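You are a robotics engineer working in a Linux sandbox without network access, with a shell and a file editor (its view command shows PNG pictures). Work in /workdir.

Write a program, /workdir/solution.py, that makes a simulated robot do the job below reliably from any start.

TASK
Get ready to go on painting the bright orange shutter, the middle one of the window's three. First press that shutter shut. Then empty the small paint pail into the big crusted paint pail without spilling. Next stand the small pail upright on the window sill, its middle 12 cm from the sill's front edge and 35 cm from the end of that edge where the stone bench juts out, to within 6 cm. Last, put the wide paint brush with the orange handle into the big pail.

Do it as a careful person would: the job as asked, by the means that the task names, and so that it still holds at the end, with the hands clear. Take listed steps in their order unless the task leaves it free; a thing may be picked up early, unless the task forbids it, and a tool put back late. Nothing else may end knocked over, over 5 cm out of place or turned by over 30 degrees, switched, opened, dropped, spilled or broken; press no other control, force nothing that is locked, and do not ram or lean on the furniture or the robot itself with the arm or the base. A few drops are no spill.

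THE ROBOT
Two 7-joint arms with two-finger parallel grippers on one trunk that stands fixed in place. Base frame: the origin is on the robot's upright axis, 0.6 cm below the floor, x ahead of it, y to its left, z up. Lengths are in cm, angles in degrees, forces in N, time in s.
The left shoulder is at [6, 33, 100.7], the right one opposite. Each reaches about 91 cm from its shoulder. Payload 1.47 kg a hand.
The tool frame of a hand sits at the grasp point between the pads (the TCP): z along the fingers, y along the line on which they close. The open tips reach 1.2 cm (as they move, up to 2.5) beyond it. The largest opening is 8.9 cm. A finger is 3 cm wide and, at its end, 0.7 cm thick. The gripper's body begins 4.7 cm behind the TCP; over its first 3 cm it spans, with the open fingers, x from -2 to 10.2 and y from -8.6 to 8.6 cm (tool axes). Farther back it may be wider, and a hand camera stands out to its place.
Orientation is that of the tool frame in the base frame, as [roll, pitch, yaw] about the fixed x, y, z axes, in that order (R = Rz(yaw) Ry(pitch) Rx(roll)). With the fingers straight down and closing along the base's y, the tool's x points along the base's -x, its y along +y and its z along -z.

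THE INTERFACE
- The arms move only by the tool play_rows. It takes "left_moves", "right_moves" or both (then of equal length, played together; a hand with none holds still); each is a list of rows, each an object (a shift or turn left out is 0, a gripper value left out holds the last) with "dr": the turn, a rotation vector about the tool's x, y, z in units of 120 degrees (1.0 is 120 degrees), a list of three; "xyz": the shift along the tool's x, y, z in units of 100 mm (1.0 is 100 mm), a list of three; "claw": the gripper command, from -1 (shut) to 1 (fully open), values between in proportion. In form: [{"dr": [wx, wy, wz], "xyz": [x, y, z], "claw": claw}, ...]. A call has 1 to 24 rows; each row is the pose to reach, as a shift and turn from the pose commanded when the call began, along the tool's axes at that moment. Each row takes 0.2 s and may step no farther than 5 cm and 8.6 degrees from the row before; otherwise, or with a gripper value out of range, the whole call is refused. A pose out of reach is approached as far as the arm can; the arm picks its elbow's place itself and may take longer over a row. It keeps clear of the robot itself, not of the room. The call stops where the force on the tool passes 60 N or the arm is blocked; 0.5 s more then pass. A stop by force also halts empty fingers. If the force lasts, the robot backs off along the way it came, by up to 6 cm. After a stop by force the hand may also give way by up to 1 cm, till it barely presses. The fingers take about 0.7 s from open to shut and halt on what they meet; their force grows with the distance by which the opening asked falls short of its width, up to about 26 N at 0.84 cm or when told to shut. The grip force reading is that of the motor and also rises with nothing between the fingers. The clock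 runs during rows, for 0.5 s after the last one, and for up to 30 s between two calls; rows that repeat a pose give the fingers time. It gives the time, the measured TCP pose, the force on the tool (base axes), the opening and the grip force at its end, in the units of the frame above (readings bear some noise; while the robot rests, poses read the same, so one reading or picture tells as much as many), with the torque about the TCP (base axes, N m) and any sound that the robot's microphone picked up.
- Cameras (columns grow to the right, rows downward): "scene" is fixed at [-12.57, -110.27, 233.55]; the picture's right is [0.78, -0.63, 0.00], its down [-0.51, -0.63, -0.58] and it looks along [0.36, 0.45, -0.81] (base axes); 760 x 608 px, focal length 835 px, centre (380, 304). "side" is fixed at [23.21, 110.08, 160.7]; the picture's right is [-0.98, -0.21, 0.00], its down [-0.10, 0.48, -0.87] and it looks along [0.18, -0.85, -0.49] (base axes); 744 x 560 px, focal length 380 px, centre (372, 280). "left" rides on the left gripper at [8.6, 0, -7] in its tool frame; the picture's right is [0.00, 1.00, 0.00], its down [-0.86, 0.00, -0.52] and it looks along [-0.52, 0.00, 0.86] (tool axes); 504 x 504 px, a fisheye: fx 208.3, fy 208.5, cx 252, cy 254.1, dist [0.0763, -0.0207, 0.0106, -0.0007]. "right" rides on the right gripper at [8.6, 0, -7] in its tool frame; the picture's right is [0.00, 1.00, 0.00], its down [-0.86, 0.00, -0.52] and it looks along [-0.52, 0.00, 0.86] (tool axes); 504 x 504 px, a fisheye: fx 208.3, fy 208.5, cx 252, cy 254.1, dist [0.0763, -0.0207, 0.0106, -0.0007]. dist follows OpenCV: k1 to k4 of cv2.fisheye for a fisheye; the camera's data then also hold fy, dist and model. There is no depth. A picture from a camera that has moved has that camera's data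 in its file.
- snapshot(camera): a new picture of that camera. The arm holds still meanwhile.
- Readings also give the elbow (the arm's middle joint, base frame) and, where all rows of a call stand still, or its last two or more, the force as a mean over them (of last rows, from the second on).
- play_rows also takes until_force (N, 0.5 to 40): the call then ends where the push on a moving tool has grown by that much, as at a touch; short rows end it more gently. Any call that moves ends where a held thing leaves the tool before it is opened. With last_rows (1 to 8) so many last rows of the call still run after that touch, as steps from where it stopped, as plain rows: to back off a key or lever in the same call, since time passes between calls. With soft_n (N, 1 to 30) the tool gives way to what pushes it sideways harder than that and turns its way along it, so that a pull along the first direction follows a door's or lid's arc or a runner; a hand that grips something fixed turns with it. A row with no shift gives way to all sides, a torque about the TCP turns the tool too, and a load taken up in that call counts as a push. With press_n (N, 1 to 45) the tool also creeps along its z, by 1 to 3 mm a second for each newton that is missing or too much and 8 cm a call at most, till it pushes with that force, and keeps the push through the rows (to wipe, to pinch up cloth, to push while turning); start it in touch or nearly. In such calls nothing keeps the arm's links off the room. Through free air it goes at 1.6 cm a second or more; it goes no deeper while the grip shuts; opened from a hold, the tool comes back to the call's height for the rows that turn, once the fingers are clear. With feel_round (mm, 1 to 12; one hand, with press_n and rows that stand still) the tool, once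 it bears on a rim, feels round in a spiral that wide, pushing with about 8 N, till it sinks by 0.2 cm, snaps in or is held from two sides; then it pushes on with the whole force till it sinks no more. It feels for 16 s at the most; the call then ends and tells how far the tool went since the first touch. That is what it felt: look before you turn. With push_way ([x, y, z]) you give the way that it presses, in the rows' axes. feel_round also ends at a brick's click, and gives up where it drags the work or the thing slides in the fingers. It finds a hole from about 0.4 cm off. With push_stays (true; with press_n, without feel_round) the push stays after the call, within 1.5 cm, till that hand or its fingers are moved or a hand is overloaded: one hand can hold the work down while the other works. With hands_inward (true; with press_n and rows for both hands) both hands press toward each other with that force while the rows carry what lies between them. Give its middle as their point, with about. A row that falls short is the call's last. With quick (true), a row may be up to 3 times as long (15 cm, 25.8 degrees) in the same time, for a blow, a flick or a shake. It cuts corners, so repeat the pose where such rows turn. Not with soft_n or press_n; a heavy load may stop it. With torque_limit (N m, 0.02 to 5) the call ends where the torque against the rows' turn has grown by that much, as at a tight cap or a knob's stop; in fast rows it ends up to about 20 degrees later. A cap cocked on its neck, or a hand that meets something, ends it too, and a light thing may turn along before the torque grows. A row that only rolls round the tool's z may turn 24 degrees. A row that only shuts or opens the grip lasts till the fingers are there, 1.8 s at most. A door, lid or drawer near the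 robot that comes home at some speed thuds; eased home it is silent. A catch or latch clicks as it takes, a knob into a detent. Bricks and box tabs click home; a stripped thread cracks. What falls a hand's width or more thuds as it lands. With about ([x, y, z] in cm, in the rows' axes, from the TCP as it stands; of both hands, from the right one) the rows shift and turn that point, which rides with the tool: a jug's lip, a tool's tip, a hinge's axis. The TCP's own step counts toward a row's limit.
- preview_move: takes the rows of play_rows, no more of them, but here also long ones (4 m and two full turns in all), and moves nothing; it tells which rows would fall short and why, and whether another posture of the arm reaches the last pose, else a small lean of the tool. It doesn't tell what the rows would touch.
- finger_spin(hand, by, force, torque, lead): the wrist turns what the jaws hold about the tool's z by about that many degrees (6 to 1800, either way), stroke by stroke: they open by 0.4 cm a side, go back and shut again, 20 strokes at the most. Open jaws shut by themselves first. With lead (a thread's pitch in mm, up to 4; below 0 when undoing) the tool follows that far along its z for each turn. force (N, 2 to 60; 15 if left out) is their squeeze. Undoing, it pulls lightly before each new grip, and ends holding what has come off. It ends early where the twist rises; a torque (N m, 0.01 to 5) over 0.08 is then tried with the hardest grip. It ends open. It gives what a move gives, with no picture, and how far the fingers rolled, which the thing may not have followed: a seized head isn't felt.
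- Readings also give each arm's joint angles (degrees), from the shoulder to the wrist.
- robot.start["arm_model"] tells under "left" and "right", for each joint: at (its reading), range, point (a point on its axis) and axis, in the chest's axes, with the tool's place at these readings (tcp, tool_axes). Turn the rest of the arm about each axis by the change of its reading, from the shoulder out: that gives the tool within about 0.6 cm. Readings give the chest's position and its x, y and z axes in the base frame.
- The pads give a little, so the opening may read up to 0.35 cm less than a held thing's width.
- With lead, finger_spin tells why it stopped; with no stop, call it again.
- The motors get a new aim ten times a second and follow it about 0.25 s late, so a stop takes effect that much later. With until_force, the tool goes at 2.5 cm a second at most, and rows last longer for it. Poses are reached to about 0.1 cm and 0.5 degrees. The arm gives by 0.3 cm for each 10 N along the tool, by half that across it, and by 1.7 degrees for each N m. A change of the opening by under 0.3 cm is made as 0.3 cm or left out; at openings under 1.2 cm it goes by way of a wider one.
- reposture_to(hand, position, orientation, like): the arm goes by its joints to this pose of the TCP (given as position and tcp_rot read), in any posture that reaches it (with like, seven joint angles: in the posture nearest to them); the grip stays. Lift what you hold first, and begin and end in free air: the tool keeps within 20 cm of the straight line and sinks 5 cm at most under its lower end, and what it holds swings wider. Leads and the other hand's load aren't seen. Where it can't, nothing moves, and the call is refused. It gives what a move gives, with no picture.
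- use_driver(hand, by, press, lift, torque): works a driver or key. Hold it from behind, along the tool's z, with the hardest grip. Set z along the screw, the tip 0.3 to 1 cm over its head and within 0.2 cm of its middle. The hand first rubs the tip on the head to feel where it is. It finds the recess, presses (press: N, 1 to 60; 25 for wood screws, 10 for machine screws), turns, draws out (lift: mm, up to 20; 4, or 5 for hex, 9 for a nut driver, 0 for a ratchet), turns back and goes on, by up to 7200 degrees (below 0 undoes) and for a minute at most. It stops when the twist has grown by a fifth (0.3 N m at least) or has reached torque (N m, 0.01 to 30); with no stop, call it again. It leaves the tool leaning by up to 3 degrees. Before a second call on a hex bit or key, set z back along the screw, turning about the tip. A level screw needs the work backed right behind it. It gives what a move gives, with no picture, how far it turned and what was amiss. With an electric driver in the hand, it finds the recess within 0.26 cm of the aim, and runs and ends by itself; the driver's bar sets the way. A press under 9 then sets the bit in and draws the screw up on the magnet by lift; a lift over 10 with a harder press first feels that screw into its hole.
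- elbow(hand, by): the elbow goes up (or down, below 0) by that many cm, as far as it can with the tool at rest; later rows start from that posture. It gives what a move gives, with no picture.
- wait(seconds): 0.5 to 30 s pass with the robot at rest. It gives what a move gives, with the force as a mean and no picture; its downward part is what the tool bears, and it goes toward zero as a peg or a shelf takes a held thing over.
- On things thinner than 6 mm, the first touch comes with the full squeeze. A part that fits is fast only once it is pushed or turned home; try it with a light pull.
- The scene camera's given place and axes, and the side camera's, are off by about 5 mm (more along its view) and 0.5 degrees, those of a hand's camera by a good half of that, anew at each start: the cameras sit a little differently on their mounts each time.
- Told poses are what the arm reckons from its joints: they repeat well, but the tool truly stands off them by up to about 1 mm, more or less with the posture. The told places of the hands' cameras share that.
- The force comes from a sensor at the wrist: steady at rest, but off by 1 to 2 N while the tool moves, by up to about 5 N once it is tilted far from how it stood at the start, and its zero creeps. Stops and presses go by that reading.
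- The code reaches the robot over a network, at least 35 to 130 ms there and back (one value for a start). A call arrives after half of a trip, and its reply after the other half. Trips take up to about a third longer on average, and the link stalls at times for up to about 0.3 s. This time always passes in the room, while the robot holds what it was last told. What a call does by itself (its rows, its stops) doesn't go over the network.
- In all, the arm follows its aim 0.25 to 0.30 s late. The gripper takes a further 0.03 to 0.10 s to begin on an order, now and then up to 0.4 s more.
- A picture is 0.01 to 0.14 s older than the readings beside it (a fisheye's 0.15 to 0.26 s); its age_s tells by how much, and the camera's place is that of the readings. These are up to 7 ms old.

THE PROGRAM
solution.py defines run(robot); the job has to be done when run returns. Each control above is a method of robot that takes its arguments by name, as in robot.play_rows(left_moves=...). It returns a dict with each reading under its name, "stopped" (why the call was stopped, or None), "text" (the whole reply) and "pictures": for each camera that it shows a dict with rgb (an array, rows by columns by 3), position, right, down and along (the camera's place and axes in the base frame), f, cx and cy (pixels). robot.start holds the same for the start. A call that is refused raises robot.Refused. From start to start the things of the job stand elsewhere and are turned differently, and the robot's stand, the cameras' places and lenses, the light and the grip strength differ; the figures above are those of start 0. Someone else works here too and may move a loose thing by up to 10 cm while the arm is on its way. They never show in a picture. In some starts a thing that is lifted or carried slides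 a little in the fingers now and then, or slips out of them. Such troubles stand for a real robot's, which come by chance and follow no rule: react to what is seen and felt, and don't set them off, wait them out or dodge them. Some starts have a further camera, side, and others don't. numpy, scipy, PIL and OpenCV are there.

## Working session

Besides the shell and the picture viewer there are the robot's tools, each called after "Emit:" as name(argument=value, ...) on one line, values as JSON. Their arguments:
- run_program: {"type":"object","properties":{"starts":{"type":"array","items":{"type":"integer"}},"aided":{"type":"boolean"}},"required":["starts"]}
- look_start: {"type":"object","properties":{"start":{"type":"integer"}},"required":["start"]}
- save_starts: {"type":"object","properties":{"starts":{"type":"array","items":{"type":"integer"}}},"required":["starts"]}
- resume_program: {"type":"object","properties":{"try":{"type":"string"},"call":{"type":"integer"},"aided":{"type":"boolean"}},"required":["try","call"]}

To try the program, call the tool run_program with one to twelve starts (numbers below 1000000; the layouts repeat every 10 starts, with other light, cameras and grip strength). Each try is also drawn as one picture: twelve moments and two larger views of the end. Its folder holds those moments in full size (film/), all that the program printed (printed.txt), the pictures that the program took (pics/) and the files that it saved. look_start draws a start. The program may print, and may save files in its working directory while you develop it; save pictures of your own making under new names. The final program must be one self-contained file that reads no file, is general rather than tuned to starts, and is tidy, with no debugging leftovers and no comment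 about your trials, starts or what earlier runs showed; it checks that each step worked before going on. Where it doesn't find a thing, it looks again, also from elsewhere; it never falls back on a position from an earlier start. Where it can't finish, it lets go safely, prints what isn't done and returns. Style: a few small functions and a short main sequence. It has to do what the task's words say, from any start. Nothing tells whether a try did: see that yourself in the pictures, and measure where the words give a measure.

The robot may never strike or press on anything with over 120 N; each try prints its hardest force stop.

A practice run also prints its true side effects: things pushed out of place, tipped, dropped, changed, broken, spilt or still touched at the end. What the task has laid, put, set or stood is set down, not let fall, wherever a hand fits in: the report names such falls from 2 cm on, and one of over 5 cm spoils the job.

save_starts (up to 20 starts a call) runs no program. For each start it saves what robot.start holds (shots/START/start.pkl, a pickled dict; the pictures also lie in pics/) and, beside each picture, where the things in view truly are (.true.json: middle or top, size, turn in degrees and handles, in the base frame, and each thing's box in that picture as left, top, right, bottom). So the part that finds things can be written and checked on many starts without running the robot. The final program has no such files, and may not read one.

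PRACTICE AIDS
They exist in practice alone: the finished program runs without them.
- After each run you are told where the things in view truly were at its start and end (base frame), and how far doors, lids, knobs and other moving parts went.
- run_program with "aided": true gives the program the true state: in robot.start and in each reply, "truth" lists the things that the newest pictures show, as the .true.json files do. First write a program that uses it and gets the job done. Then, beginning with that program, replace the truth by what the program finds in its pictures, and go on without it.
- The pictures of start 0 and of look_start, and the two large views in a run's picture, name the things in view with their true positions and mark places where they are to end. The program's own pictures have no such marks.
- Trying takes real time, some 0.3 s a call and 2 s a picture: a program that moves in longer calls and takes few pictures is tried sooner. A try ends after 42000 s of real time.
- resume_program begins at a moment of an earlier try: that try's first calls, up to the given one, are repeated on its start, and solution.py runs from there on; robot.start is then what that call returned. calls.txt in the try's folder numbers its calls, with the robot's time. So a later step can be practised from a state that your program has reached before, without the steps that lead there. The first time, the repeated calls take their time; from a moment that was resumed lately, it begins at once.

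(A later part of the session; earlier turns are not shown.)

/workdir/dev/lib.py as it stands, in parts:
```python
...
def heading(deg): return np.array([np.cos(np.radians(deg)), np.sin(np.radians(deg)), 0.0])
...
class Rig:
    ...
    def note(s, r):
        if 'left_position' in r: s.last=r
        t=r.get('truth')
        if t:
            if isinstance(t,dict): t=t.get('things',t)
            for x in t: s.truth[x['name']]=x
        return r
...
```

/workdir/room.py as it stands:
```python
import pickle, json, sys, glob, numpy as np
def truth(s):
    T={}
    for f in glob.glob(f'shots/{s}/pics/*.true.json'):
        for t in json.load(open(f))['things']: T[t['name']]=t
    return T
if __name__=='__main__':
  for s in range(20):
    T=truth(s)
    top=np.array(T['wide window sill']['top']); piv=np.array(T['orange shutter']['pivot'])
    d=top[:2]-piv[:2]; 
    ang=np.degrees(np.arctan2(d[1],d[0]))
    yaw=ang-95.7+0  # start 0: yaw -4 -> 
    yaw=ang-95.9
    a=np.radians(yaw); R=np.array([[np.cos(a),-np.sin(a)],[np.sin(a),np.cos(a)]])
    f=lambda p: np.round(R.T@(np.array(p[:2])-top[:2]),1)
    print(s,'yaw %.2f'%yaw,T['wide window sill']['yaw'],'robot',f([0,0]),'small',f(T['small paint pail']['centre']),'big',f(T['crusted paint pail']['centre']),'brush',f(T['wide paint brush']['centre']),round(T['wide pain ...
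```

View /workdir/v/m.png

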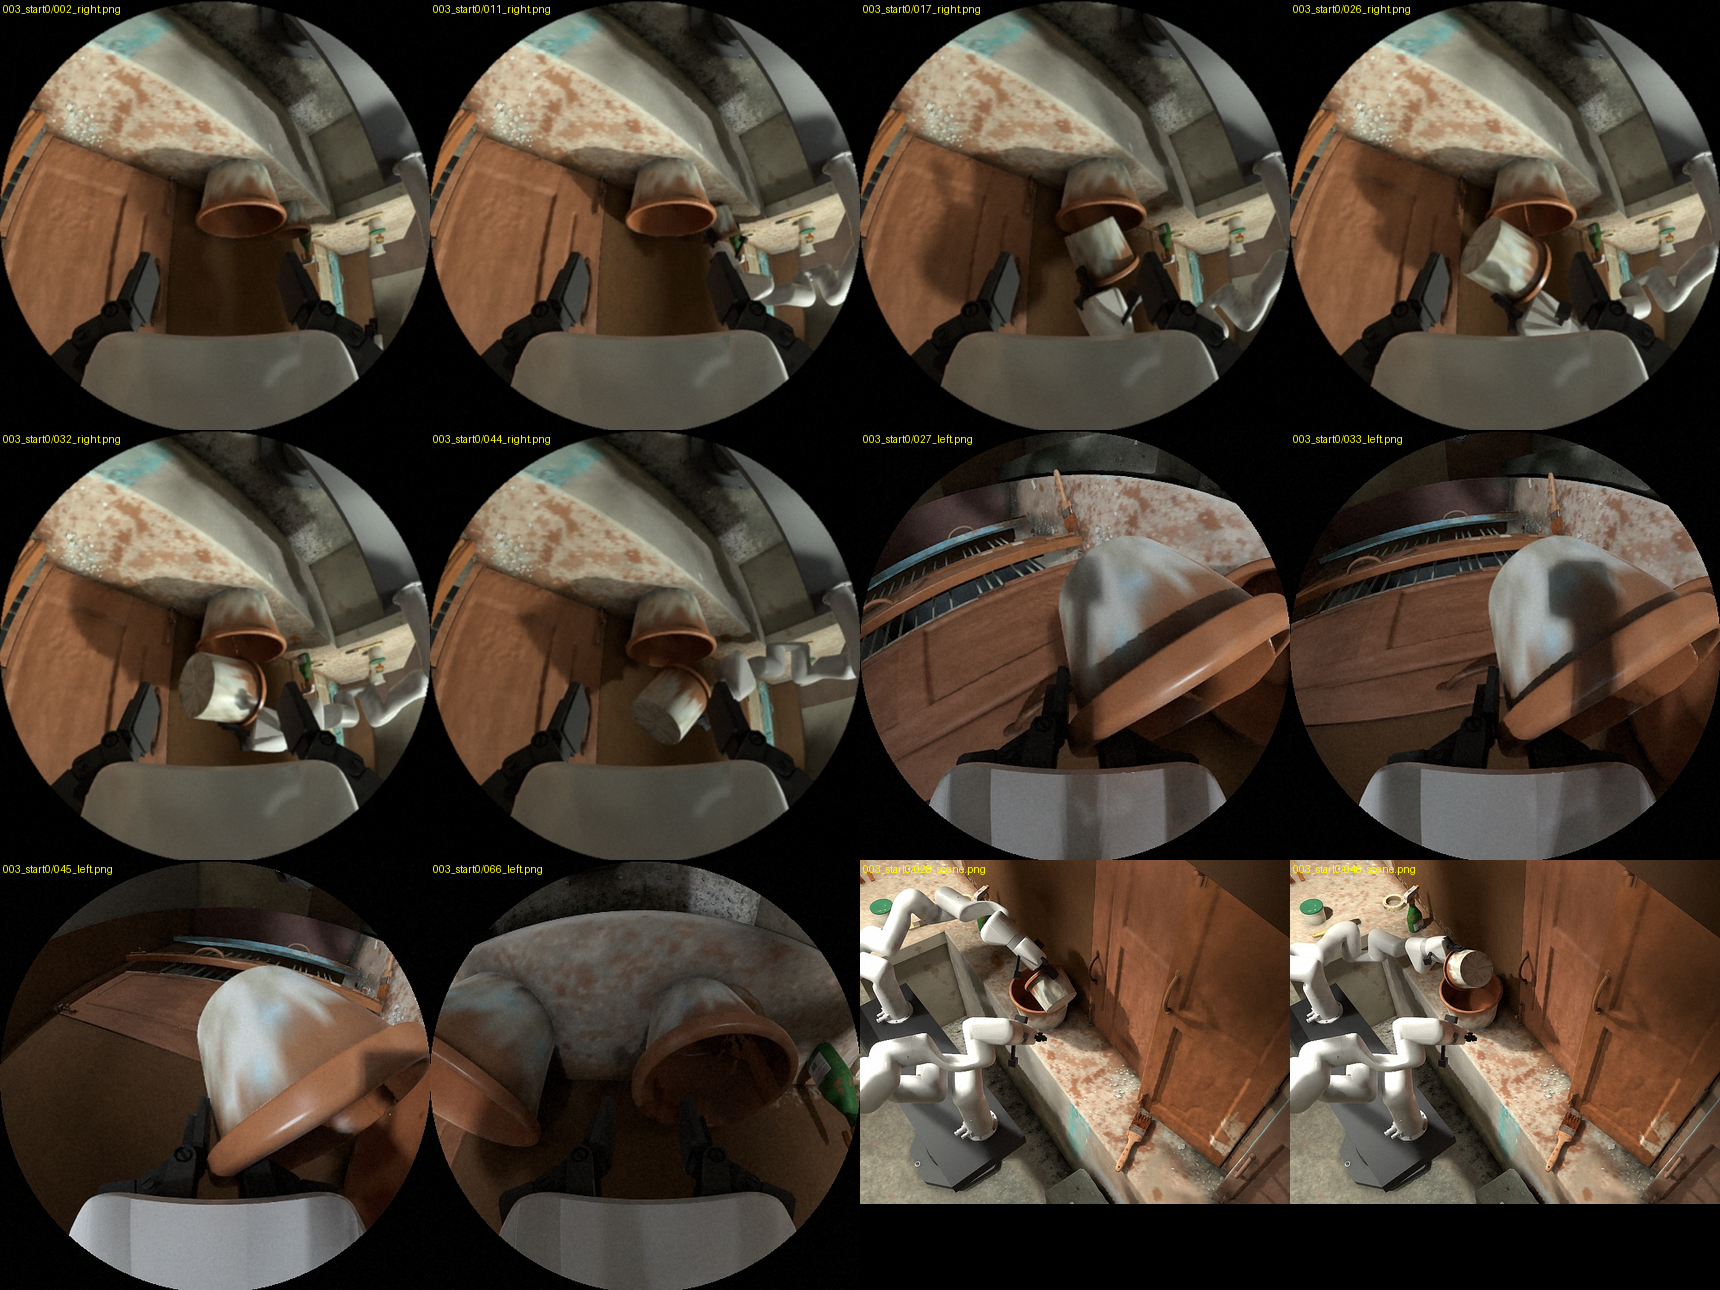

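```bash
cd /workdir; cat > dev/cam.py <<'E'
def project(pic, pts):
    d = np.asarray(pts, float) - pic['position']
    x, y, z = d @ pic['right'], d @ pic['down'], d @ pic['along']
    if pic.get('model') == 'fisheye':
        r = np.hypot(x, y) + 1e-9
        t = np.arctan2(r, z)
        k = pic['dist']
        s = t * (1 + t**2 * (k[0] + t**2 * (k[1] + t**2 * (k[2] + t**2 * k[3])))) / r
        ok = t < 1.08
    else:
        s = 1 / np.maximum(z, 1e-3); ok = z > 1
    return pic['cx'] + pic['f'] * x * s, pic['cy'] + pic.get('fy', pic['f']) * y * s, ok
E
cat > vt.py <<'E'
import pickle, json, glob, numpy as np, cv2
from PIL import Image
exec(open('dev/lib.py').read()); exec(open('dev/cam.py').read())
from room import truth
def load(f):
    p=json.load(open(f.replace('.png','.json')))
    for k in ('position','right','down','along','dist'):
        if k in p: p[k]=np.array(p[k])
    p['rgb']=np.array(Image.open(f).convert('RGB')); return p
def trueframe(s):
    T=truth(s%10); top=np.array(T['wide window sill']['top']); piv=np.array(T['orange shutter']['pivot'])
    d=top-piv; yaw=np.degrees(np.arctan2(d[1],d[0]))-96.1
    ex,ey=heading(yaw),heading(yaw+90)
    return top-13.5*ex+32*ey,ex,ey,yaw
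def ortho(p,o,a,b,na,nb,res):
    A,B=np.meshgrid(np.arange(na)*res,np.arange(nb)*res)
    u,v,ok=project(p,o+A[...,None]*a+B[...,None]*b)
    return cv2.remap(p['rgb'],u.astype('f'),v.astype('f'),cv2.INTER_LINEAR)*ok[...,None]
if __name__=='__main__':
    rows=[]
    for s in (0,1,4,6):
        o,ex,ey,yaw=trueframe(s); r=[]
        for c,y0 in (('left',25),('right',-90)):
            im=ortho(load(f'shots/{s}/pics/000_{c}.png'),o+ex*40+ey*y0,-ey,-ex,600,300,0.2).copy()
            for x in (0,28): cv2.line(im,(0,int((40-x)/.2)),(20,int((40-x)/.2)),(0,255,0)); cv2.line(im,(300,int((40-x)/.2)),(320,int((40-x)/.2)),(0,255,0));cv2.line(im,(580,int((40-x)/.2)),(600,int((40-x)/.2)),(0,255,0))
            for y in (0,-163.4): cv2.line(im,(int((y0-y)/.2),260),(int((y0-y)/.2),280),(0,255,0))
            r.append(im)
        rows.append(np.hstack(r))
    Image.fromarray(np.vstack(rows)).save('v/m.png')
E
python3 vt.py
```

```text
(no output)
```

View /workdir/v/m.png

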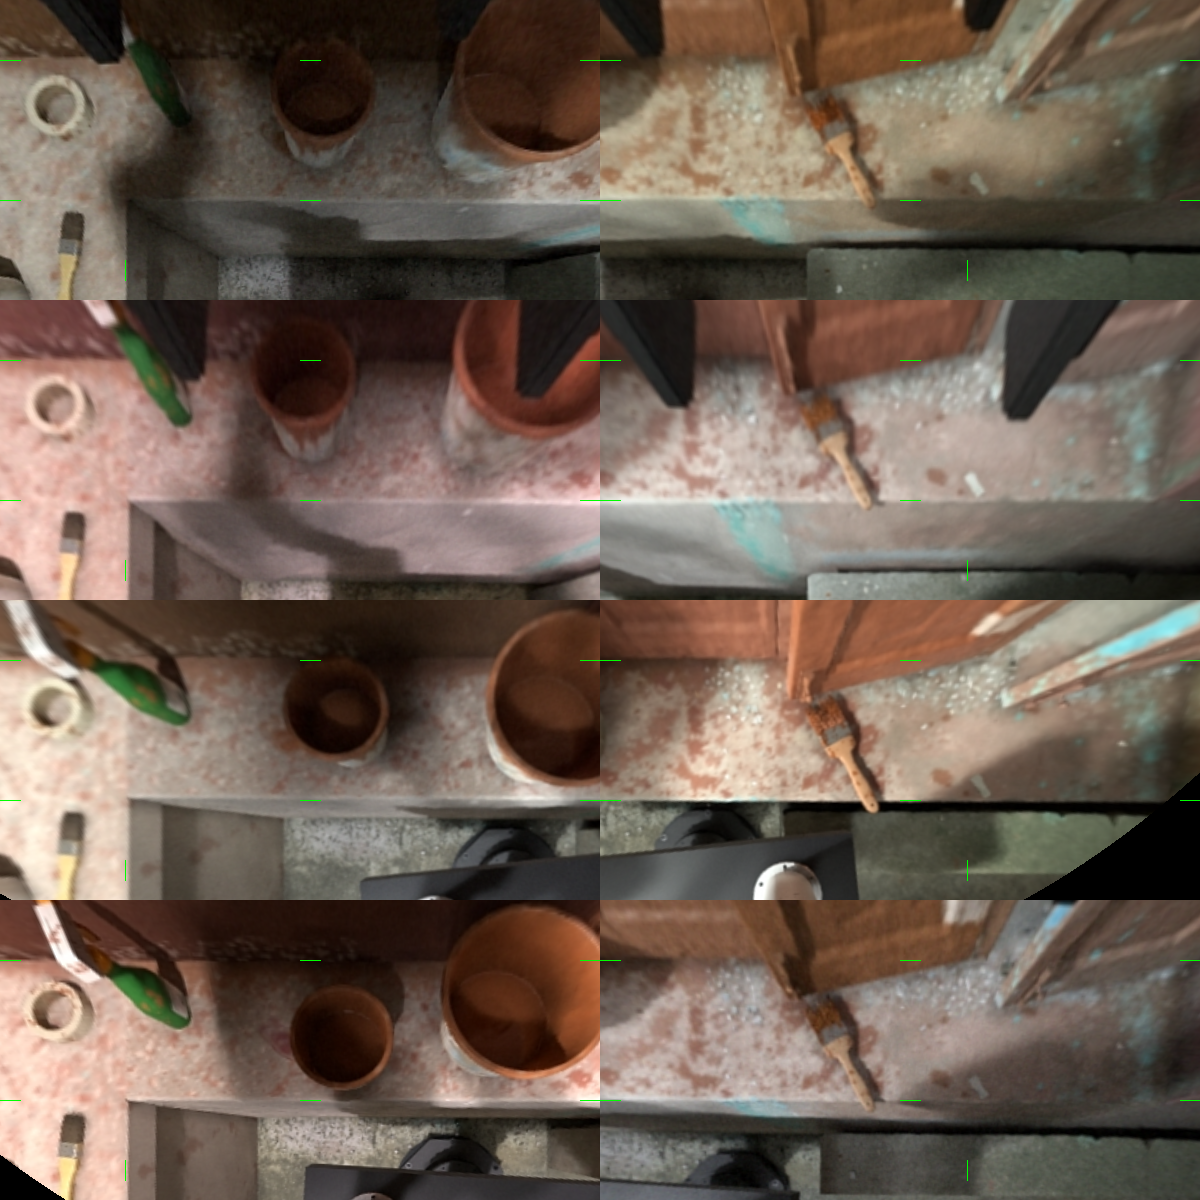

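```bash
cd /workdir; cat > dev/a_head.py <<'E'
"""Shut the orange shutter, empty the small pail into the big one, stand it on the sill, put the brush in."""
import cv2
import numpy as np
from scipy import ndimage, optimize
from scipy.spatial.transform import Rotation

# Lengths are in cm and angles in degrees. Once the sill is found, all places are in its frame:
# x from the front edge to the wall, y along the edge with 0 at the bench, z up from its top.
GOAL = np.array([12.0, -35.0])
SILL_DEPTH = 28.0
SHUTTER_WIDTH = 36.0
SMALL = dict(radius=8.35, height=12.55, bead=1.3)
BIG = dict(radius=12.85, height=16.05, bead=1.5)
JAW_SPAN = 8.9


class Trouble(Exception):
    """A step cannot be finished."""


# ---------------------------------------------------------------- poses

def shift(x=0.0, y=0.0, z=0.0):
    pose = np.eye(4)
    pose[:3, 3] = x, y, z
    return pose


def turn(axis, degrees):
    pose = np.eye(4)
    pose[:3, :3] = Rotation.from_euler(axis, degrees, degrees=True).as_matrix()
    return pose


def apply(pose, points):
    return np.asarray(points, float) @ pose[:3, :3].T + pose[:3, 3]


def rotvec(pose):
    return Rotation.from_matrix(pose[:3, :3]).as_rotvec(degrees=True)


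def apart(a, b):
    """Distance and angle between two poses."""
    step = np.linalg.inv(a) @ b
    return np.linalg.norm(step[:3, 3]), np.linalg.norm(rotvec(step))


def pointing(x, y, z, pitch=0.0, yaw=0.0):
    """The tool at a place, fingers down and swung forward by pitch, its camera on the near side."""
    return shift(x, y, z) @ turn('z', yaw) @ turn('y', 180 - pitch)


def glide(start, end, cm=4.0, degrees=7.0, eased=False):
    """Poses from start to end, no more than cm and degrees apart."""
    distance, angle = apart(start, end)
    count = max(1, int(np.ceil((1.5 if eased else 1.0) * max(distance / cm, angle / degrees))))
    step, poses = np.linalg.inv(start) @ end, []
    for share in np.arange(1, count + 1) / count:
        if eased:
            share = share * share * (3 - 2 * share)
        part = shift(*share * step[:3, 3])
        part[:3, :3] = Rotation.from_rotvec(share * rotvec(step), degrees=True).as_matrix()
        poses.append(start @ part)
    return poses


E
cat > dev/b_robot.py <<'E'
# ---------------------------------------------------------------- the robot

class Rig:
    """The robot, its newest readings and the frame in which places are given."""

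    def __init__(self, robot):
        self.robot, self.reading, self.frame = robot, robot.start, np.eye(4)
        self.left, self.right = Hand(self, 'left'), Hand(self, 'right')

    def call(self, control, **arguments):
        reply = getattr(self.robot, control)(**arguments)
        if 'left_position' in reply:
            self.reading = reply
        return reply

    def look(self, camera):
        return View(self.call('snapshot', camera=camera)['pictures'][camera], self.frame)

    def local(self, point):
        return apply(np.linalg.inv(self.frame), point)


class Hand:
    def __init__(self, rig, name):
        self.rig, self.name = rig, name

    def read(self, what):
        return np.array(self.rig.reading[f'{self.name}_{what}'], float)

    @property
    def pose(self):
        pose = shift(*self.read('position')) @ turn('xyz', self.read('tcp_rot'))
        return np.linalg.inv(self.rig.frame) @ pose

    @property
    def shoulder(self):
        start = self.rig.robot.start
        return self.rig.local(np.add(start['chest position'], start['arm_model'][self.name]['point'][0]))

    def rows(self, poses, opening=None):
        here = np.linalg.inv(self.pose)
        claw = {} if opening is None else {'claw': min(1.0, 2 * opening / JAW_SPAN - 1)}
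        rows = [dict(xyz=list((here @ pose)[:3, 3] / 10), dr=list(rotvec(here @ pose) / 120), **claw)
                for pose in poses]
        return {f'{self.name}_moves': rows}

    def reaches(self, *poses):
        """Whether the arm can pass through these poses from where it is."""
        reply = self.rig.call('preview_move', **self.rows(poses))
        return f'{self.name} hand would fall short' not in reply

    def follow(self, poses, opening=None, **options):
        """Play the poses; tell whether the last one was reached without a stop."""
        for first in range(0, len(poses), 24):
            part = poses[first:first + 24]
            stopped = self.rig.call('play_rows', **self.rows(part, opening), **options)['stopped']
            distance, angle = apart(self.pose, part[-1])
            if stopped or distance > 0.9 or angle > 1.5:
                return False
        return True

    def go(self, pose, cm=4.0, degrees=7.0, eased=False, opening=None, **options):
        return self.follow(glide(self.pose, pose, cm, degrees, eased), opening, **options)

    def grip(self, opening):
        self.follow([self.pose] * 2, opening)
        return float(self.read('grip_width'))

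    def load(self, seconds=0.6):
        """The weight that the hand bears."""
        self.rig.call('wait', seconds=seconds)
        return -self.read('mean force')[2]

    def look(self):
        return self.rig.look(self.name)


E
cat > dev/x_data.py <<'E'
import pickle
class View:
    def __init__(s,pic,frame): pass
TRUTH={}; LOG=[]
_call=Rig.call
def call(self,control,**a):
    r=_call(self,control,**a)
    for t in r.get('truth') or []: TRUTH[t['name']]=t
    if control=='snapshot': LOG.append((TAG[0],{c:dict(p) for c,p in r['pictures'].items()},dict(TRUTH),{k:v for k,v in r.items() if k not in('pictures','text','truth')}))
    if control=='preview_move': print('   preview',r['text'][:200])
    if control=='play_rows' and (r['stopped'] or 'short' in r['text']): print('   !',r['stopped'],[l for l in r['text'].split('\n') if 'short' in l])
    if 'sound' in r.get('text',''): print('   ',[l for l in r['text'].split('\n') if 'sound' in l])
    return r
Rig.call=call
TAG=['']
def snap(h,tag):
    TAG[0]=tag; h.look()
def st(h,tag):
    r=h.rig.reading; n=h.name
    print(tag,'t',r['time'],np.round(h.pose[:3,3],1),'F',r[n+'_ft_force'],'T',r[n+'_torque'],'w',r[n+'_grip_width'],'q',np.round(r[n+'_joint angles']).astype(int).tolist())
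def run(robot):
    try: main(robot)
    finally: pickle.dump((LOG,{k:v for k,v in robot.start.items()}),open('log.pkl','wb'))
PAIL_GRIP = shift(-7.7,0,-0.65) @ turn('y',-15) @ turn('z',-90) @ turn('y',160) @ shift(z=2.15)
def main(robot):
    for t in robot.start['truth']: TRUTH[t['name']]=t
    rig=Rig(robot); L,R=rig.left,rig.right
    homeL,homeR=L.pose,R.pose
    x,y,z=homeL[:3,3]
    L.go(pointing(x-2,y-15,z-10,20)); snap(L,'survey1')
    L.go(pointing(x-2,y+15,z-10,20)); snap(L,'survey2')
    top=np.array(TRUTH['wide window sill']['top']); piv=np.array(TRUTH['orange shutter']['pivot'])
    d=top-piv; yaw=np.degrees(np.arctan2(d[1],d[0]))-96.1
    rig.frame=shift(*top)@turn('z',yaw)@shift(-13.5,32)
    where=lambda n: rig.local(TRUTH[n]['centre'])
    print('shoulders',np.round(L.shoulder),np.round(R.shoulder),'small',np.round(where('small paint pail'),1),'big',np.round(where('crusted paint pail'),1))
    # shutter
    R.go(shift(-6)@R.pose)
    ok=R.go(pointing(-8,R.shoulder[1]-25,36,25)); snap(R,'shutter0'); st(R,f'shutter0 {ok}')
    hy=rig.local(piv)[1]
    ok=R.go(pointing(2,hy+20,26,25)); snap(R,'shutter1'); st(R,f'shutter1 {ok}')
    ok=R.go(pointing(11,hy+30,30,45),opening=0); st(R,f'pre {ok}')
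    ok=R.go(pointing(28,hy+30,30,45),cm=1,until_force=15); st(R,f'pressed {ok}')
    R.go(pointing(16,hy+30,30,45))
    ok=R.go(pointing(2,hy+20,26,25),opening=9); snap(R,'shutter2'); print('shutter',TRUTH['orange shutter']['now'])
    b=where('crusted paint pail')
    ok=R.go(pointing(b[0]-17,b[1]-29,38,10,55)); snap(R,'watch0'); st(R,f'watch {ok}')
    # pail
    s=where('small paint pail')
    ok=L.go(pointing(s[0]-5,s[1]-5,28,5)); snap(L,'small0'); st(L,f'small0 {ok}')
    for i in range(3):
        s=where('small paint pail')
        stand=shift(s[0],s[1],12.55)@turn('z',65)
        G=stand@PAIL_GRIP
        ok=L.go(G@shift(z=-9),opening=4.6); snap(L,'small1'); st(L,f'above {ok}')
        if np.linalg.norm(where('small paint pail')-s)<0.5: break
        print('MOVED small',where('small paint pail')-s)
    zero=L.load()
    ok=L.go(G,cm=1,until_force=6); st(L,f'at {ok}')
    L.grip(0); st(L,'gripped')
    def pail(tag):
        snap(R,'watch_'+tag); t=TRUTH['small paint pail']
        est=apply(L.pose@np.linalg.inv(PAIL_GRIP),[0,0,-6.25]); tl=np.degrees(np.arccos((L.pose@np.linalg.inv(PAIL_GRIP))[2,2]))
        st(L,f"{tag} off {np.round(where('small paint pail')-est,1)} tilt {t['tilt']} vs {tl:.0f}")
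    L.go(shift(z=3)@G,cm=1,eased=True); print('weight',L.load()-zero); snap(L,'held0'); pail('lift')
    L.go(shift(z=19)@G,cm=2.5,eased=True); pail('high')
    def pour(t):
        b=where('crusted paint pail')
        ahead=np.interp(t,[0,25,50,90],[14,4,1,0]); side=np.interp(t,[25,50,90],[4,3,2])
        h=16.05+max(3,12.55*np.cos(np.radians(t))-1.2*np.sin(np.radians(t))+2.5)
        return shift(b[0],b[1],h)@turn('z',90)@shift(ahead,side)@turn('y',t)@shift(-7.7)@PAIL_GRIP
    L.reaches(*[pour(t) for t in (0,25,50,75,100,120)])
    ok=L.go(pour(0),cm=2,degrees=4,eased=True); pail(f'over{ok}'); snap(L,'held1')
    b0=where('crusted paint pail')
    ok=L.follow([pour(t) for t in np.linspace(0,25,13)[1:]]); pail(f'p25{ok}'); snap(L,'held2')
    if np.linalg.norm(b0-where('crusted paint pail'))>1: print('MOVED big'); L.go(pour(25),cm=1.5,eased=True)
    for a,c in ((25,40),(40,50),(50,60),(60,90),(90,120)):
        ok=L.follow([pour(t) for t in np.arange(a+1.25,c+.1,1.25 if c<100 else 2.5)]+[pour(c)]); print('   ',c,ok,round(L.load()-zero,1),L.read('joint angles').round().tolist())
    print('   held',round(L.load(2)-zero,1),round(L.load(2)-zero,1)); pail('end')
    ok=L.follow([pour(t) for t in range(115,-1,-5)]); print('empty',ok,L.load()-zero)
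    G=shift(*GOAL,12.55)@turn('z',65)@PAIL_GRIP
    L.go(shift(z=19)@G); L.go(shift(z=2)@G); pail('low'); snap(L,'held3')
    ok=L.go(shift(z=-1.5)@G,cm=0.4,until_force=3); pail(f'down{ok}')
    L.grip(4.6); L.go(L.pose@shift(z=-9)); 
    ok=L.go(pointing(GOAL[0]-5,GOAL[1]-5,28,5),opening=9); snap(L,'small2'); print('final',np.round(where('small paint pail'),1),TRUTH['small paint pail']['tilt'])
    L.go(np.linalg.inv(rig.frame)@homeL)
    # brush
    snap(R,'watch1')
    p=where('wide paint brush')
    ok=R.go(pointing(p[0]-2,p[1],24,0)); snap(R,'brush0'); st(R,f'brush0 {ok}')
    def brush():
        p=where('wide paint brush'); return shift(p[0],p[1],0)@turn('z',TRUTH['wide paint brush']['yaw']-yaw)
    tilt=40
    GRIP=shift(-2,0,2.2)@turn('y',180-tilt)@turn('z',180)
    up=shift(z=16)@brush()@GRIP
    mid=glide(R.pose,up@turn('z',100),100,400)[-1]
    R.reaches(mid,up,brush()@GRIP)
    R.go(mid); ok=R.go(up,opening=5.5); snap(R,'brush1'); st(R,f'flip {ok}')
    for i in range(3):
        B=brush(); ok=R.go(shift(z=6)@B@GRIP); snap(R,'brush2'); st(R,f'above {ok}')
        if apart(B,brush())[0]<0.5: break
        print('MOVED brush',np.round(brush()[:2,3]-B[:2,3],1),apart(B,brush()))
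    zero=R.load()
    ok=R.go(shift(z=-1.5)@B@GRIP,cm=0.5,until_force=3); st(R,f'touch {ok}')
    R.go(shift(z=0.6)@R.pose); R.grip(0); st(R,'gripped'); snap(R,'brush3')
    held=np.linalg.inv(B)@R.pose; print('held',np.round(held[:3,3],2))
    def bst(tag):
        snap(R,'brush_'+tag); t=TRUTH['wide paint brush']
        est=apply(R.pose@np.linalg.inv(held),[0,0,0.85])
        st(R,f"{tag} off {np.round(where('wide paint brush')-est,1)} tilt {t['tilt']}")
    R.go(shift(z=4)@R.pose,cm=1.5); print('weight',R.load()-zero); bst('lift')
    b=where('crusted paint pail'); v=b-R.shoulder; az=np.degrees(np.arctan2(v[1],v[0]))
    th=57
    reach=15.5/np.sin(np.radians(th))
    E=shift(b[0],b[1],16.05)@turn('z',az)@shift(-11.0)@turn('y',th)@shift(reach-14.2)@held
    R.go(shift(4,0,8)@R.pose)
    top=shift(z=19)@E; side=shift(0,-22,0)@top
    R.reaches(side,top,E)
    ok=R.go(side); bst(f'side{ok}'); ok=R.go(top); bst(f'top{ok}')
    if np.linalg.norm(b-where('crusted paint pail'))>1: print('MOVED big')
    ok=R.go(shift(z=4)@E,until_force=4); bst(f'in{ok}')
    ok=R.go(E,cm=0.5,until_force=2.5); bst(f'down{ok}'); print(np.round(E[:3,3],1))
    c0=where('wide paint brush')
    R.grip(4.5); R.go(R.pose@shift(z=-6),cm=1.5); snap(R,'brush4'); print('settled',np.round(where('wide paint brush')-c0,1),TRUTH['wide paint brush']['tilt'])
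    R.go(shift(-8,-8,8)@R.pose,opening=9); snap(R,'brush5'); TAG[0]='scene'; rig.look('scene')
E
cat dev/a_head.py dev/b_robot.py dev/x_data.py > solution.py; python3 - <<'E'
exec(open('/workdir/solution.py').read())
print(np.round(turn('z',90)@PAIL_GRIP,2))
E
```

```text
[[-0.94 -0.    0.34  0.74]
 [ 0.09  0.97  0.24 -7.18]
 [-0.33  0.26 -0.91 -2.6 ]
 [ 0.    0.    0.    1.  ]]
```

```bash
cd /workdir; sed -i "s|@ turn('z',-90) @ turn('y',160)|@ turn('z',-90) @ shift(-0.5) @ turn('y',160)|" dev/x_data.py; cat dev/a_head.py dev/b_robot.py dev/x_data.py > solution.py
```

```text
(no output)
```

Emit:
run_program(starts=[1], aided=true)

```text
start 1: the program ran to its end; ended at 149 s after 96 calls; force stops 0; side effects: brush on the floor; picture: runs/004_start1/film.png
truly, at the start (base frame, cm): orange shutter middle [82.2, -65.8, 130.2], turned to 13.0 degrees (shut 0.0, open 100.0); small paint pail middle [66.7, 41.8, 79.3], turned 65.0 degrees; crusted paint pail middle [68.9, 6.2, 81.0], turned -79.0 degrees; wide window sill top [65.8, 46.8, 73.0], turned -88.0 degrees; wide paint brush middle [63.6, -61.3, 73.8], turned 30.0 degrees
truly, at the end (base frame, cm): orange shutter middle [85.2, -65.4, 130.2], turned to 3.5 degrees (shut 0.0, open 100.0); small paint pail middle [65.0, 43.8, 79.3], turned 57.0 degrees; crusted paint pail middle [68.9, 6.2, 81.0], turned -79.0 degrees; wide window sill top [65.8, 46.8, 73.0], turned -88.0 degrees; wide paint brush middle [24.4, -27.6, 1.8], turned -85.0 degrees; dull red shutter middle [84.6, -23.3, 130.1], turned to 0.0 degrees (shut 0.0, open 100.0); dull red shutter foot bolt middle [81.2, -7.9, 78.8], slid to 2.5 (shut 2.5, open 0.0); plaster chip middle [76.5, -30.4, 73.2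], turned 42.0 degrees; plaster chip middle [74.0, -37.7, 73.2], turned 12.0 degrees; plaster chip middle [76.7, -35.9, 73.2], turned -88.0 degrees; plaster chip middle [79.0, -34.7, 73.5], turned 22.0 degrees; plaster chip middle [79.9, -33.2, 73.1], turned 57.0 degrees; plaster chip middle [79.1, -34.7, 73.2], turned -48.0 degrees; plaster chip middle [72.3, -42.4, 73.5], turned 12.0 degrees; plaster chip middle [74.4, -41.6, 73.5], turned 52.0 degrees; plaster chip middle [81.7, -32.0, 73.1], turned 4.0 degrees
truly, parts that move: orange shutter turns from 0 (shut) to 100 (open) degrees: 13 at the start, -0 to 13 on the way, 3.5 at the end; orange shutter foot bolt slides from 25 (shut) to 0 (open) mm: 0 at the start, 0 to 0 on the way, 0 at the end; bristles turns from 0 (shut) to 28 (open) degrees: 0.2 at the start, 0.2 to 1.6 on the way, 0.9 at the end; brown shutter foot bolt slides from 25 (shut) to 0 (open) mm: 0 at the start, 0 to 0 on the way, 0 at the end; dull red shutter turns from 0 (shut) to 100 (open) degrees: 0 at the start, 0 to 0 on the way, 0 at the end; water spray bottle trigger turns from 0 (shut) to 20 (open) degrees: -0 at the start, -0 to -0 on the way, -0 at the end; dull red shutter foot bolt slides from 25 (shut) to 0 (open) mm: 25 at the start, 25 to 25 on the way, 25 at the end
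 cm and 84.0 degrees; another posture of the arm reaches the last pose)
flip True t 118.6 [   4.7 -140.8   18.1] F [0.3, 0.4, 0.4] T [-0.12, 0.05, -0.07] w 5.49 q [-63, 28, 30, 102, 35, 41, -92]
above True t 120.2 [   4.8 -140.8    8.2] F [0.5, 0.3, 0.3] T [-0.11, 0.08, -0.05] w 5.49 q [-62, 39, 31, 104, 37, 32, -100]
   ! stopped in row 14 (right hand): the force on the tool changed by as much as was asked; the commanded pose now lies on the row's line, as far along as the tool got []
touch False t 124.9 [   4.8 -140.8    2.7] F [0.6, -0.2, 0.9] T [-0.11, 0.07, -0.05] w 5.49 q [-62, 47, 31, 102, 37, 27, -104]
gripped t 127.4 [   4.8 -140.8    3.3] F [0.4, 0.2, 0.4] T [-0.13, 0.05, -0.07] w 2.49 q [-62, 46, 31, 102, 37, 27, -104]
held [-2.    0.04  3.33]
weight 1.0
lift off [ 0.1 -0.   0. ] tilt 0 t 130.0 [   4.8 -140.8    7.3] F [0.4, 0.3, -0.6] T [-0.13, 0.09, -0.06] w 2.49 q [-62, 41, 31, 104, 37, 31, -101]
   preview right hand would fall short: row 1, 2, 3 (row 1: the arm is stretched; short by 3.2 cm and 4.0 degrees; no clear posture reaches the last pose from here; it does with the tool turned by [28.0, -7.0, -
   ! None ['right hand out of reach, approached as far as the arm can: row 12 (row 12: the arm is stretched; short by 3.1 cm and 4.0 degrees)']
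sideFalse off [-0.6 -0.3 -0.4] tilt 72 t 135.8 [   8.5 -100.8   33.5] F [0.0, -0.8, -1.1] T [0.14, 0.01, -0.03] w 2.49 q [10, 52, 15, 21, -17, 120, -18]
   ! None ['right hand out of reach, approached as far as the arm can: row 1 (row 1: the arm is stretched; short by 2.4 cm and 0.0 degrees)']
topFalse off [-0.6 -0.4 -0.3] tilt 72 t 137.0 [  8.3 -99.6  33.5] F [-0.1, -0.9, -1.0] T [0.17, -0.01, -0.03] w 2.49 q [11, 50, 12, 24, -14, 119, -17]
   ! None ['right hand out of reach, approached as far as the arm can: row 2 (row 2: the arm is stretched; short by 1.0 cm and 0.0 degrees)']
inFalse off [-0.6 -0.3 -0.3] tilt 73 t 140.6 [  8.3 -93.9  30. ] F [0.0, -1.0, -1.1] T [0.17, 0.01, -0.04] w 2.49 q [19, 54, 0, 24, -4, 116, -14]
   ! None ['right hand out of reach, approached as far as the arm can: row 14 (row 14: the arm is stretched; short by 0.5 cm and 0.0 degrees)']
downFalse off [-0.6 -0.3 -0.3] tilt 73 t 144.2 [  8.2 -88.8  26. ] F [0.0, -1.2, -1.2] T [0.19, 0.01, -0.02] w 2.49 q [24, 58, -4, 22, 0, 114, -10]
[  8.7 -76.1  15.9]
   ! None ['right hand out of reach, approached as far as the arm can: row 1 (row 1: the arm is stretched; short by 1.4 cm and 0.0 degrees)']
settled [-38.1 -14.9 -93.8] 180
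```

```bash
cd /workdir; cut -c1-260 runs/004_start1/printed.txt | head -42; ls runs/004_start1; python3 - <<'E'
import pickle
L,s=pickle.load(open('/workdir/runs/004_start1/log.pkl','rb'))
for tag,p,T,r in L: print(tag,r.get('time'),T['orange shutter']['now'],end=' | ')
E
```

```text
shoulders [-47. -43.  28.] [ -50. -109.   28.] small [ 14.2 -37.    6.3] big [ 14.8 -72.7   8. ]
shutter0 True t 7.6 [  -8.  -134.1   36.1] F [0.1, 0.2, 0.2] T [-0.06, 0.01, -0.05] w 8.88 q [-22, -14, -10, 119, 14, 56, 139]
shutter1 True t 10.2 [   2.1 -143.2   26. ] F [0.2, 0.2, -0.1] T [-0.07, 0.0, -0.04] w 8.88 q [-24, 15, -12, 102, 26, 46, 127]
pre True t 12.7 [  11.  -133.6   30. ] F [0.4, 0.7, 0.0] T [-0.15, 0.01, -0.11] w 0.0 q [-18, 11, -3, 109, 47, 24, 119]
   ! stopped in row 17 (right hand): the force on the tool changed by as much as was asked; the commanded pose now lies on the row's line, as far along as the tool got []
pressed False t 19.8 [  25.8 -133.5   30. ] F [-1.6, -0.9, 0.1] T [-0.18, 0.04, -0.15] w 0.0 q [-12, 39, -8, 70, 35, 32, 138]
shutter 9.3
watch True t 26.8 [  -2.2 -101.6   38. ] F [-0.1, 0.0, 0.0] T [-0.01, -0.01, -0.02] w 8.88 q [2, -5, 5, 101, 8, 78, 129]
small0 True t 30.2 [  9.2 -42.   28. ] F [-0.4, -0.3, 0.1] T [0.04, -0.05, 0.0] w 8.88 q [121, -74, -68, 90, -76, 106, -141]
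above True t 32.9 [  7.6 -44.3  18. ] F [-0.4, 0.1, -0.3] T [0.01, -0.07, 0.0] w 4.65 q [106, -83, -76, 123, -99, 88, -155]
at True t 38.5 [ 11.4 -43.6  10. ] F [-0.5, 0.1, -0.2] T [-0.01, -0.09, 0.01] w 4.65 q [110, -88, -86, 118, -109, 80, -155]
gripped t 40.8 [ 11.5 -43.6   9.9] F [-0.9, -0.2, -1.3] T [-0.31, -0.01, 0.08] w 1.29 q [110, -88, -86, 118, -108, 80, -156]
weight 7.28
lift off [ 0.2  0.2 -0. ] tilt 0 vs 0 t 44.6 [ 11.3 -43.6  13. ] F [-0.6, 0.3, -7.6] T [-0.55, 0.12, -0.01] w 1.29 q [110, -86, -83, 118, -105, 83, -156]
high off [ 0.2  0.1 -0.1] tilt 0 vs 0 t 47.5 [ 11.3 -43.7  29. ] F [-0.4, 0.0, -7.7] T [-0.51, 0.12, 0.0] w 1.29 q [115, -77, -66, 107, -91, 95, -162]
   preview every row is in reach
overTrue off [ 0.2  0.1 -0.3] tilt 1 vs 0 t 53.1 [ 11.  -73.6  28.5] F [0.0, 0.8, -7.5] T [-0.63, -0.06, -0.03] w 1.29 q [170, -64, -85, 71, -92, 106, -122]
p25True off [ 0.1 -0.1 -0.3] tilt 26 vs 25 t 56.5 [ 11.  -83.4  33.4] F [-1.0, -1.3, -7.0] T [-0.23, -0.14, 0.1] w 1.29 q [176, -67, -78, 62, -88, 93, -115]
    40 True 6.1 [165.0, -73.0, -72.0, 73.0, -86.0, 81.0, -111.0]
    50 True 6.1 [160.0, -79.0, -68.0, 79.0, -88.0, 75.0, -108.0]
    60 True 4.6 [153.0, -87.0, -66.0, 88.0, -89.0, 66.0, -106.0]
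    90 True -1.2 [136.0, -100.0, -75.0, 103.0, -78.0, 32.0, -113.0]
    120 True -0.9 [125.0, -116.0, -79.0, 114.0, -38.0, 15.0, -153.0]
   held -0.9 -0.9
end off [ 0.3  0.5 -0.3] tilt 118 vs 120 t 86.3 [ 13.1 -67.5  33.2] F [0.2, -2.8, 0.7] T [0.18, 0.14, 0.15] w 1.12 q [125, -116, -79, 114, -38, 15, -153]
empty True 1.38
low off [0.2 0.2 0.5] tilt 3 vs 0 t 97.2 [  9.2 -41.5  11.8] F [-0.3, 0.1, -1.5] T [-0.1, 0.0, 0.01] w 1.12 q [104, -57, -98, 122, -89, 54, -155]
   ! stopped in row 8 (left hand): the force on the tool changed by as much as was asked; the commanded pose now lies on the row's line, as far along as the tool got []
downFalse off [0.3 0.2 0.6] tilt 3 vs 0 t 99.7 [  9.2 -41.6   9.7] F [-0.6, 0.1, -0.2] T [0.0, 0.03, 0.03] w 1.12 q [106, -58, -101, 122, -92, 52, -153]
final [ 12.6 -35.    6.3] 0
brush0 True t 110.3 [   4.5 -140.    23.9] F [0.0, -0.5, -0.2] T [0.07, -0.01, -0.02] w 8.88 q [-18, 32, -14, 73, 8, 76, 146]
   preview right hand would fall short: row 2, 3 (row 2: joint 7 at its end (1 is at the shoulder); short by 0.0 cm and 84.0 degrees; another posture of the arm reaches the last pose)
flip True t 118.6 [   4.7 -140.8   18.1] F [0.3, 0.4, 0.4] T [-0.12, 0.05, -0.07] w 5.49 q [-63, 28, 30, 102, 35, 41, -92]
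above True t 120.2 [   4.8 -140.8    8.2] F [0.5, 0.3, 0.3] T [-0.11, 0.08, -0.05] w 5.49 q [-62, 39, 31, 104, 37, 32, -100]
   ! stopped in row 14 (right hand): the force on the tool changed by as much as was asked; the commanded pose now lies on the row's line, as far along as the tool got []
touch False t 124.9 [   4.8 -140.8    2.7] F [0.6, -0.2, 0.9] T [-0.11, 0.07, -0.05] w 5.49 q [-62, 47, 31, 102, 37, 27, -104]
gripped t 127.4 [   4.8 -140.8    3.3] F [0.4, 0.2, 0.4] T [-0.13, 0.05, -0.07] w 2.49 q [-62, 46, 31, 102, 37, 27, -104]
held [-2.    0.04  3.33]
weight 1.0
lift off [ 0.1 -0.   0. ] tilt 0 t 130.0 [   4.8 -140.8    7.3] F [0.4, 0.3, -0.6] T [-0.13, 0.09, -0.06] w 2.49 q [-62, 41, 31, 104, 37, 31, -101]
   preview right hand would fall short: row 1, 2, 3 (row 1: the arm is stretched; short by 3.2 cm and 4.0 degrees; no clear posture reaches the last pose from here; it does with the tool turned by [28.0, -7.0, -
   ! None ['right hand out of reach, approached as far as the arm can: row 12 (row 12: the arm is stretched; short by 3.1 cm and 4.0 degrees)']
calls.txt
film
film.png
log.pkl
pics
printed.txt
solution.py
survey1 None 13.0 | survey2 None 13.0 | shutter0 None 13.0 | shutter1 None 13.0 | shutter2 None 9.3 | watch0 None 9.3 | small0 None 9.3 | small1 None 9.3 | held0 None 9.3 | watch_lift None 9.3 | watch_high None 9.3 | watch_overTrue None 9.3 | held1 None 9.3 | watch_p25True None 9.3 | held2 None 9.3 | watch_end None 9.3 | watch_low None 9.3 | held3 None 9.3 | watch_downFalse None 9.3 | small2 None 9.3 | watch1 None 9.3 | brush0 None 9.3 | brush1 None 9.3 | brush2 None 9.3 | brush3 None 9.3 | brush_lift None 9.3 | brush_sideFalse None 3.5 | brush_topFalse None 3.5 | brush_inFalse None 3.5 | brush_downFalse None 3.5 | brush4 None 3.5 | brush5 None 3.5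 | scene None 3.5 | 
```

```bash
cd /workdir; sed -n '1,/^PAIL_GRIP/p' dev/x_data.py > dev/x_base.py; cat >> dev/x_base.py <<'E'
def setup(robot):
    for t in robot.start['truth']: TRUTH[t['name']]=t
    rig=Rig(robot)
    if 'wide window sill' not in TRUTH: rig.look('left')
    top=np.array(TRUTH['wide window sill']['top']); piv=np.array(TRUTH['orange shutter']['pivot'])
    d=top-piv; yaw=np.degrees(np.arctan2(d[1],d[0]))-96.1
    rig.frame=shift(*top)@turn('z',yaw)@shift(-13.5,32)
    return rig,rig.left,rig.right,yaw
E
cat > dev/x_sh.py <<'E'
def main(robot):
    rig,L,R,yaw=setup(robot)
    hy=rig.local(TRUTH['orange shutter']['pivot'])[1]
    def s(tag):
        snap(R,tag); st(R,f"{tag} door {TRUTH['orange shutter']['now']}")
    R.go(shift(-6)@R.pose); R.go(pointing(2,hy+20,26,25))
    R.go(pointing(11,hy+30,30,45),opening=0); s('pre')
    R.go(pointing(22,hy+30,30,45),cm=1,until_force=15); s('near')
    for x in np.arange(22.5,27.1,0.5):
        R.go(pointing(x,hy+30,30,45),cm=0.25); s('push')
        if abs(R.read('ft_force')[0])>12: break
    for k in range(6):
        R.go(shift(-0.5)@R.pose,cm=0.25); s('back')
    R.load(2); s('wait')
    R.go(pointing(16,hy+30,30,45)); s('away'); R.load(2); s('wait')
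    R.go(pointing(28,hy+30,30,45),cm=1,until_force=15); s('pressed'); R.load(2); s('wait')
    R.go(pointing(16,hy+30,30,45)); s('away'); R.load(2); s('wait')
    R.go(pointing(2,hy+20,26,25),opening=9); s('look')
E
cat dev/a_head.py dev/b_robot.py dev/x_base.py dev/x_sh.py > solution.py
```

```text
(no output)
```

Emit:
run_program(starts=[1], aided=true)

```text
start 1: the program ran to its end; ended at 53 s after 52 calls; force stops 0; side effects: none; picture: runs/005_start1/film.png
truly, at the start (base frame, cm): orange shutter middle [82.2, -65.8, 130.2], turned to 13.0 degrees (shut 0.0, open 100.0); small paint pail middle [66.7, 41.8, 79.3], turned 65.0 degrees; crusted paint pail middle [68.9, 6.2, 81.0], turned -79.0 degrees; wide window sill top [65.8, 46.8, 73.0], turned -88.0 degrees; wide paint brush middle [63.6, -61.3, 73.8], turned 30.0 degrees
truly, at the end (base frame, cm): orange shutter middle [83.4, -65.6, 130.2], turned to 9.1 degrees (shut 0.0, open 100.0); small paint pail middle [66.7, 41.8, 79.3], turned 65.0 degrees; crusted paint pail middle [68.9, 6.2, 81.0], turned -79.0 degrees; wide window sill top [65.8, 46.8, 73.0], turned -88.0 degrees; wide paint brush middle [63.6, -61.3, 73.8], turned 30.0 degrees; orange shutter foot bolt middle [77.6, -50.6, 81.3], slid to 0.01 (shut 2.5, open 0.0); bristles middle [74.0, -55.2, 73.8], turned to 0.8 degrees (shut 0.0, open 28.0); plaster chip middle [80.0, -70.8, 73.6], turned 62.0 degrees; plaster chip middle [79.9, -70.9, 73.3], turned -8.0 degrees; wood sliver middle [61.1, -87.3, 73.1], turned -144.0 degrees; plaster chip middle [72.1, -42.6, 73.2], turned -58.0 degrees; plaster chip middle [83.0, -76.8, 73.2], turned -78.0 degrees; brown shutter foot bolt middle [76.1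, -93.7, 81.3], slid to 0.0 (shut 2.5, open 0.0); plaster chip middle [60.7, -37.0, 73.2], turned 62.0 degrees; plaster chip middle [83.9, -80.8, 73.2], turned -38.0 degrees
truly, parts that move: orange shutter turns from 0 (shut) to 100 (open) degrees: 13 at the start, -0 to 19.3 on the way, 9.1 at the end; orange shutter foot bolt slides from 25 (shut) to 0 (open) mm: 0 at the start, 0 to 0.1 on the way, 0.1 at the end; bristles turns from 0 (shut) to 28 (open) degrees: 0.2 at the start, 0.2 to 0.8 on the way, 0.8 at the end; brown shutter foot bolt slides from 25 (shut) to 0 (open) mm: 0 at the start, 0 to 0 on the way, 0 at the end; dull red shutter turns from 0 (shut) to 100 (open) degrees: 0 at the start, 0 to 0 on the way, 0 at the end
.02, -0.11] w 0.0 q [-12, 36, -7, 74, 36, 31, 136]
push door -0.0 t 19.3 [  24.9 -133.4   30. ] F [-1.4, 0.2, 0.0] T [-0.16, 0.05, -0.13] w 0.0 q [-13, 37, -7, 73, 36, 31, 136]
push door -0.0 t 20.8 [  25.5 -133.5   30.1] F [-0.5, -1.8, 0.0] T [-0.18, 0.04, -0.16] w 0.0 q [-12, 38, -8, 71, 36, 32, 137]
push door -0.0 t 22.2 [  25.8 -133.5   30.1] F [-6.0, -2.0, 0.9] T [-0.19, 0.03, -0.16] w 0.0 q [-12, 39, -8, 70, 35, 32, 138]
push door -0.0 t 23.6 [  25.8 -133.5   30.1] F [-26.5, 0.4, 2.4] T [-0.16, 0.1, -0.06] w 0.0 q [-12, 40, -8, 69, 35, 33, 138]
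back door -0.0 t 24.9 [  25.8 -133.5   30.1] F [-10.0, -2.6, 1.9] T [-0.13, 0.09, -0.11] w 0.0 q [-12, 39, -8, 69, 35, 33, 138]
back door 0.2 t 26.3 [  25.7 -133.5   30.1] F [0.6, -4.6, 0.8] T [-0.18, 0.02, -0.19] w 0.0 q [-12, 39, -8, 70, 36, 32, 137]
back door 1.2 t 27.6 [  25.1 -133.5   30. ] F [1.1, -5.1, 1.1] T [-0.17, -0.01, -0.19] w 0.0 q [-12, 38, -8, 72, 36, 31, 136]
back door 2.2 t 29.0 [  24.7 -133.5   30.1] F [1.1, -4.9, 0.7] T [-0.2, -0.01, -0.21] w 0.0 q [-12, 36, -8, 74, 36, 30, 136]
back door 3.0 t 30.2 [  24.2 -133.5   30.1] F [1.0, -5.1, 1.0] T [-0.2, 0.03, -0.22] w 0.0 q [-12, 35, -7, 76, 37, 30, 135]
back door 3.9 t 31.5 [  23.7 -133.5   30.1] F [1.1, -5.3, 1.3] T [-0.18, -0.01, -0.22] w 0.0 q [-12, 34, -7, 77, 37, 30, 134]
wait door 3.9 t 34.2 [  23.7 -133.5   30.1] F [1.3, -5.2, 1.2] T [-0.21, -0.02, -0.23] w 0.0 q [-12, 34, -7, 77, 37, 30, 134]
away door 19.3 t 35.5 [  15.7 -135.1   30. ] F [10.1, -22.3, -1.5] T [-0.44, -0.15, -0.62] w 0.0 q [-16, 20, -6, 98, 43, 24, 125]
wait door 19.3 t 38.3 [  15.7 -135.1   30. ] F [9.4, -21.5, -0.9] T [-0.42, -0.07, -0.58] w 0.0 q [-15, 20, -6, 98, 43, 24, 125]
   ! stopped in row 13 (right hand): the force on the tool changed by as much as was asked; the commanded pose now lies on the row's line, as far along as the tool got []
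pressed door -0.0 t 43.7 [  25.8 -133.5   30. ] F [-0.3, -0.9, 0.0] T [-0.13, 0.05, -0.11] w 0.0 q [-12, 40, -9, 69, 35, 33, 138]
wait door -0.0 t 46.5 [  25.8 -133.5   30. ] F [-0.7, -1.8, -0.1] T [-0.16, 0.06, -0.13] w 0.0 q [-12, 40, -9, 69, 35, 33, 138]
away door 9.1 t 48.1 [  15.9 -133.3   30. ] F [0.7, 0.8, 0.0] T [-0.15, 0.05, -0.12] w 0.0 q [-14, 20, -6, 99, 44, 25, 124]
wait door 9.1 t 50.9 [  15.9 -133.3   30. ] F [0.4, 0.5, 0.2] T [-0.11, 0.05, -0.1] w 0.0 q [-14, 20, -6, 98, 44, 25, 124]
look door 9.1 t 52.7 [   2.  -143.3   26. ] F [0.6, 0.2, -0.2] T [-0.06, 0.05, -0.04] w 8.88 q [-20, 15, -17, 102, 28, 47, 126]
```

```bash
cd /workdir; cat > showlog.py <<'E'
import sys,pickle,numpy as np
from PIL import Image, ImageDraw
run,cols,size=sys.argv[1],int(sys.argv[2]),int(sys.argv[3]); tags=sys.argv[4:]
L,s=pickle.load(open(f'runs/{run}/log.pkl','rb'))
ims=[]
for t in tags:
    for tag,p,T,r in L:
        if tag.startswith(t):
            im=Image.fromarray(list(p.values())[0]['rgb']); im=im.resize((size,int(size*im.height/im.width)),Image.LANCZOS); ImageDraw.Draw(im).text((3,3),tag,fill=(255,255,0)); ims.append(im)
W=Image.new('RGB',(cols*size,((len(ims)+cols-1)//cols)*size))
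for k,im in enumerate(ims): W.paste(im,((k%cols)*size,(k//cols)*size))
W.save('v/m.png')
E
python3 showlog.py 004_start1 4 400 survey1 shutter0 shutter1 watch0 watch_p25 small0 small1 held2 brush0 brush2 brush_lift brush_side
```

```text
(no output)
```

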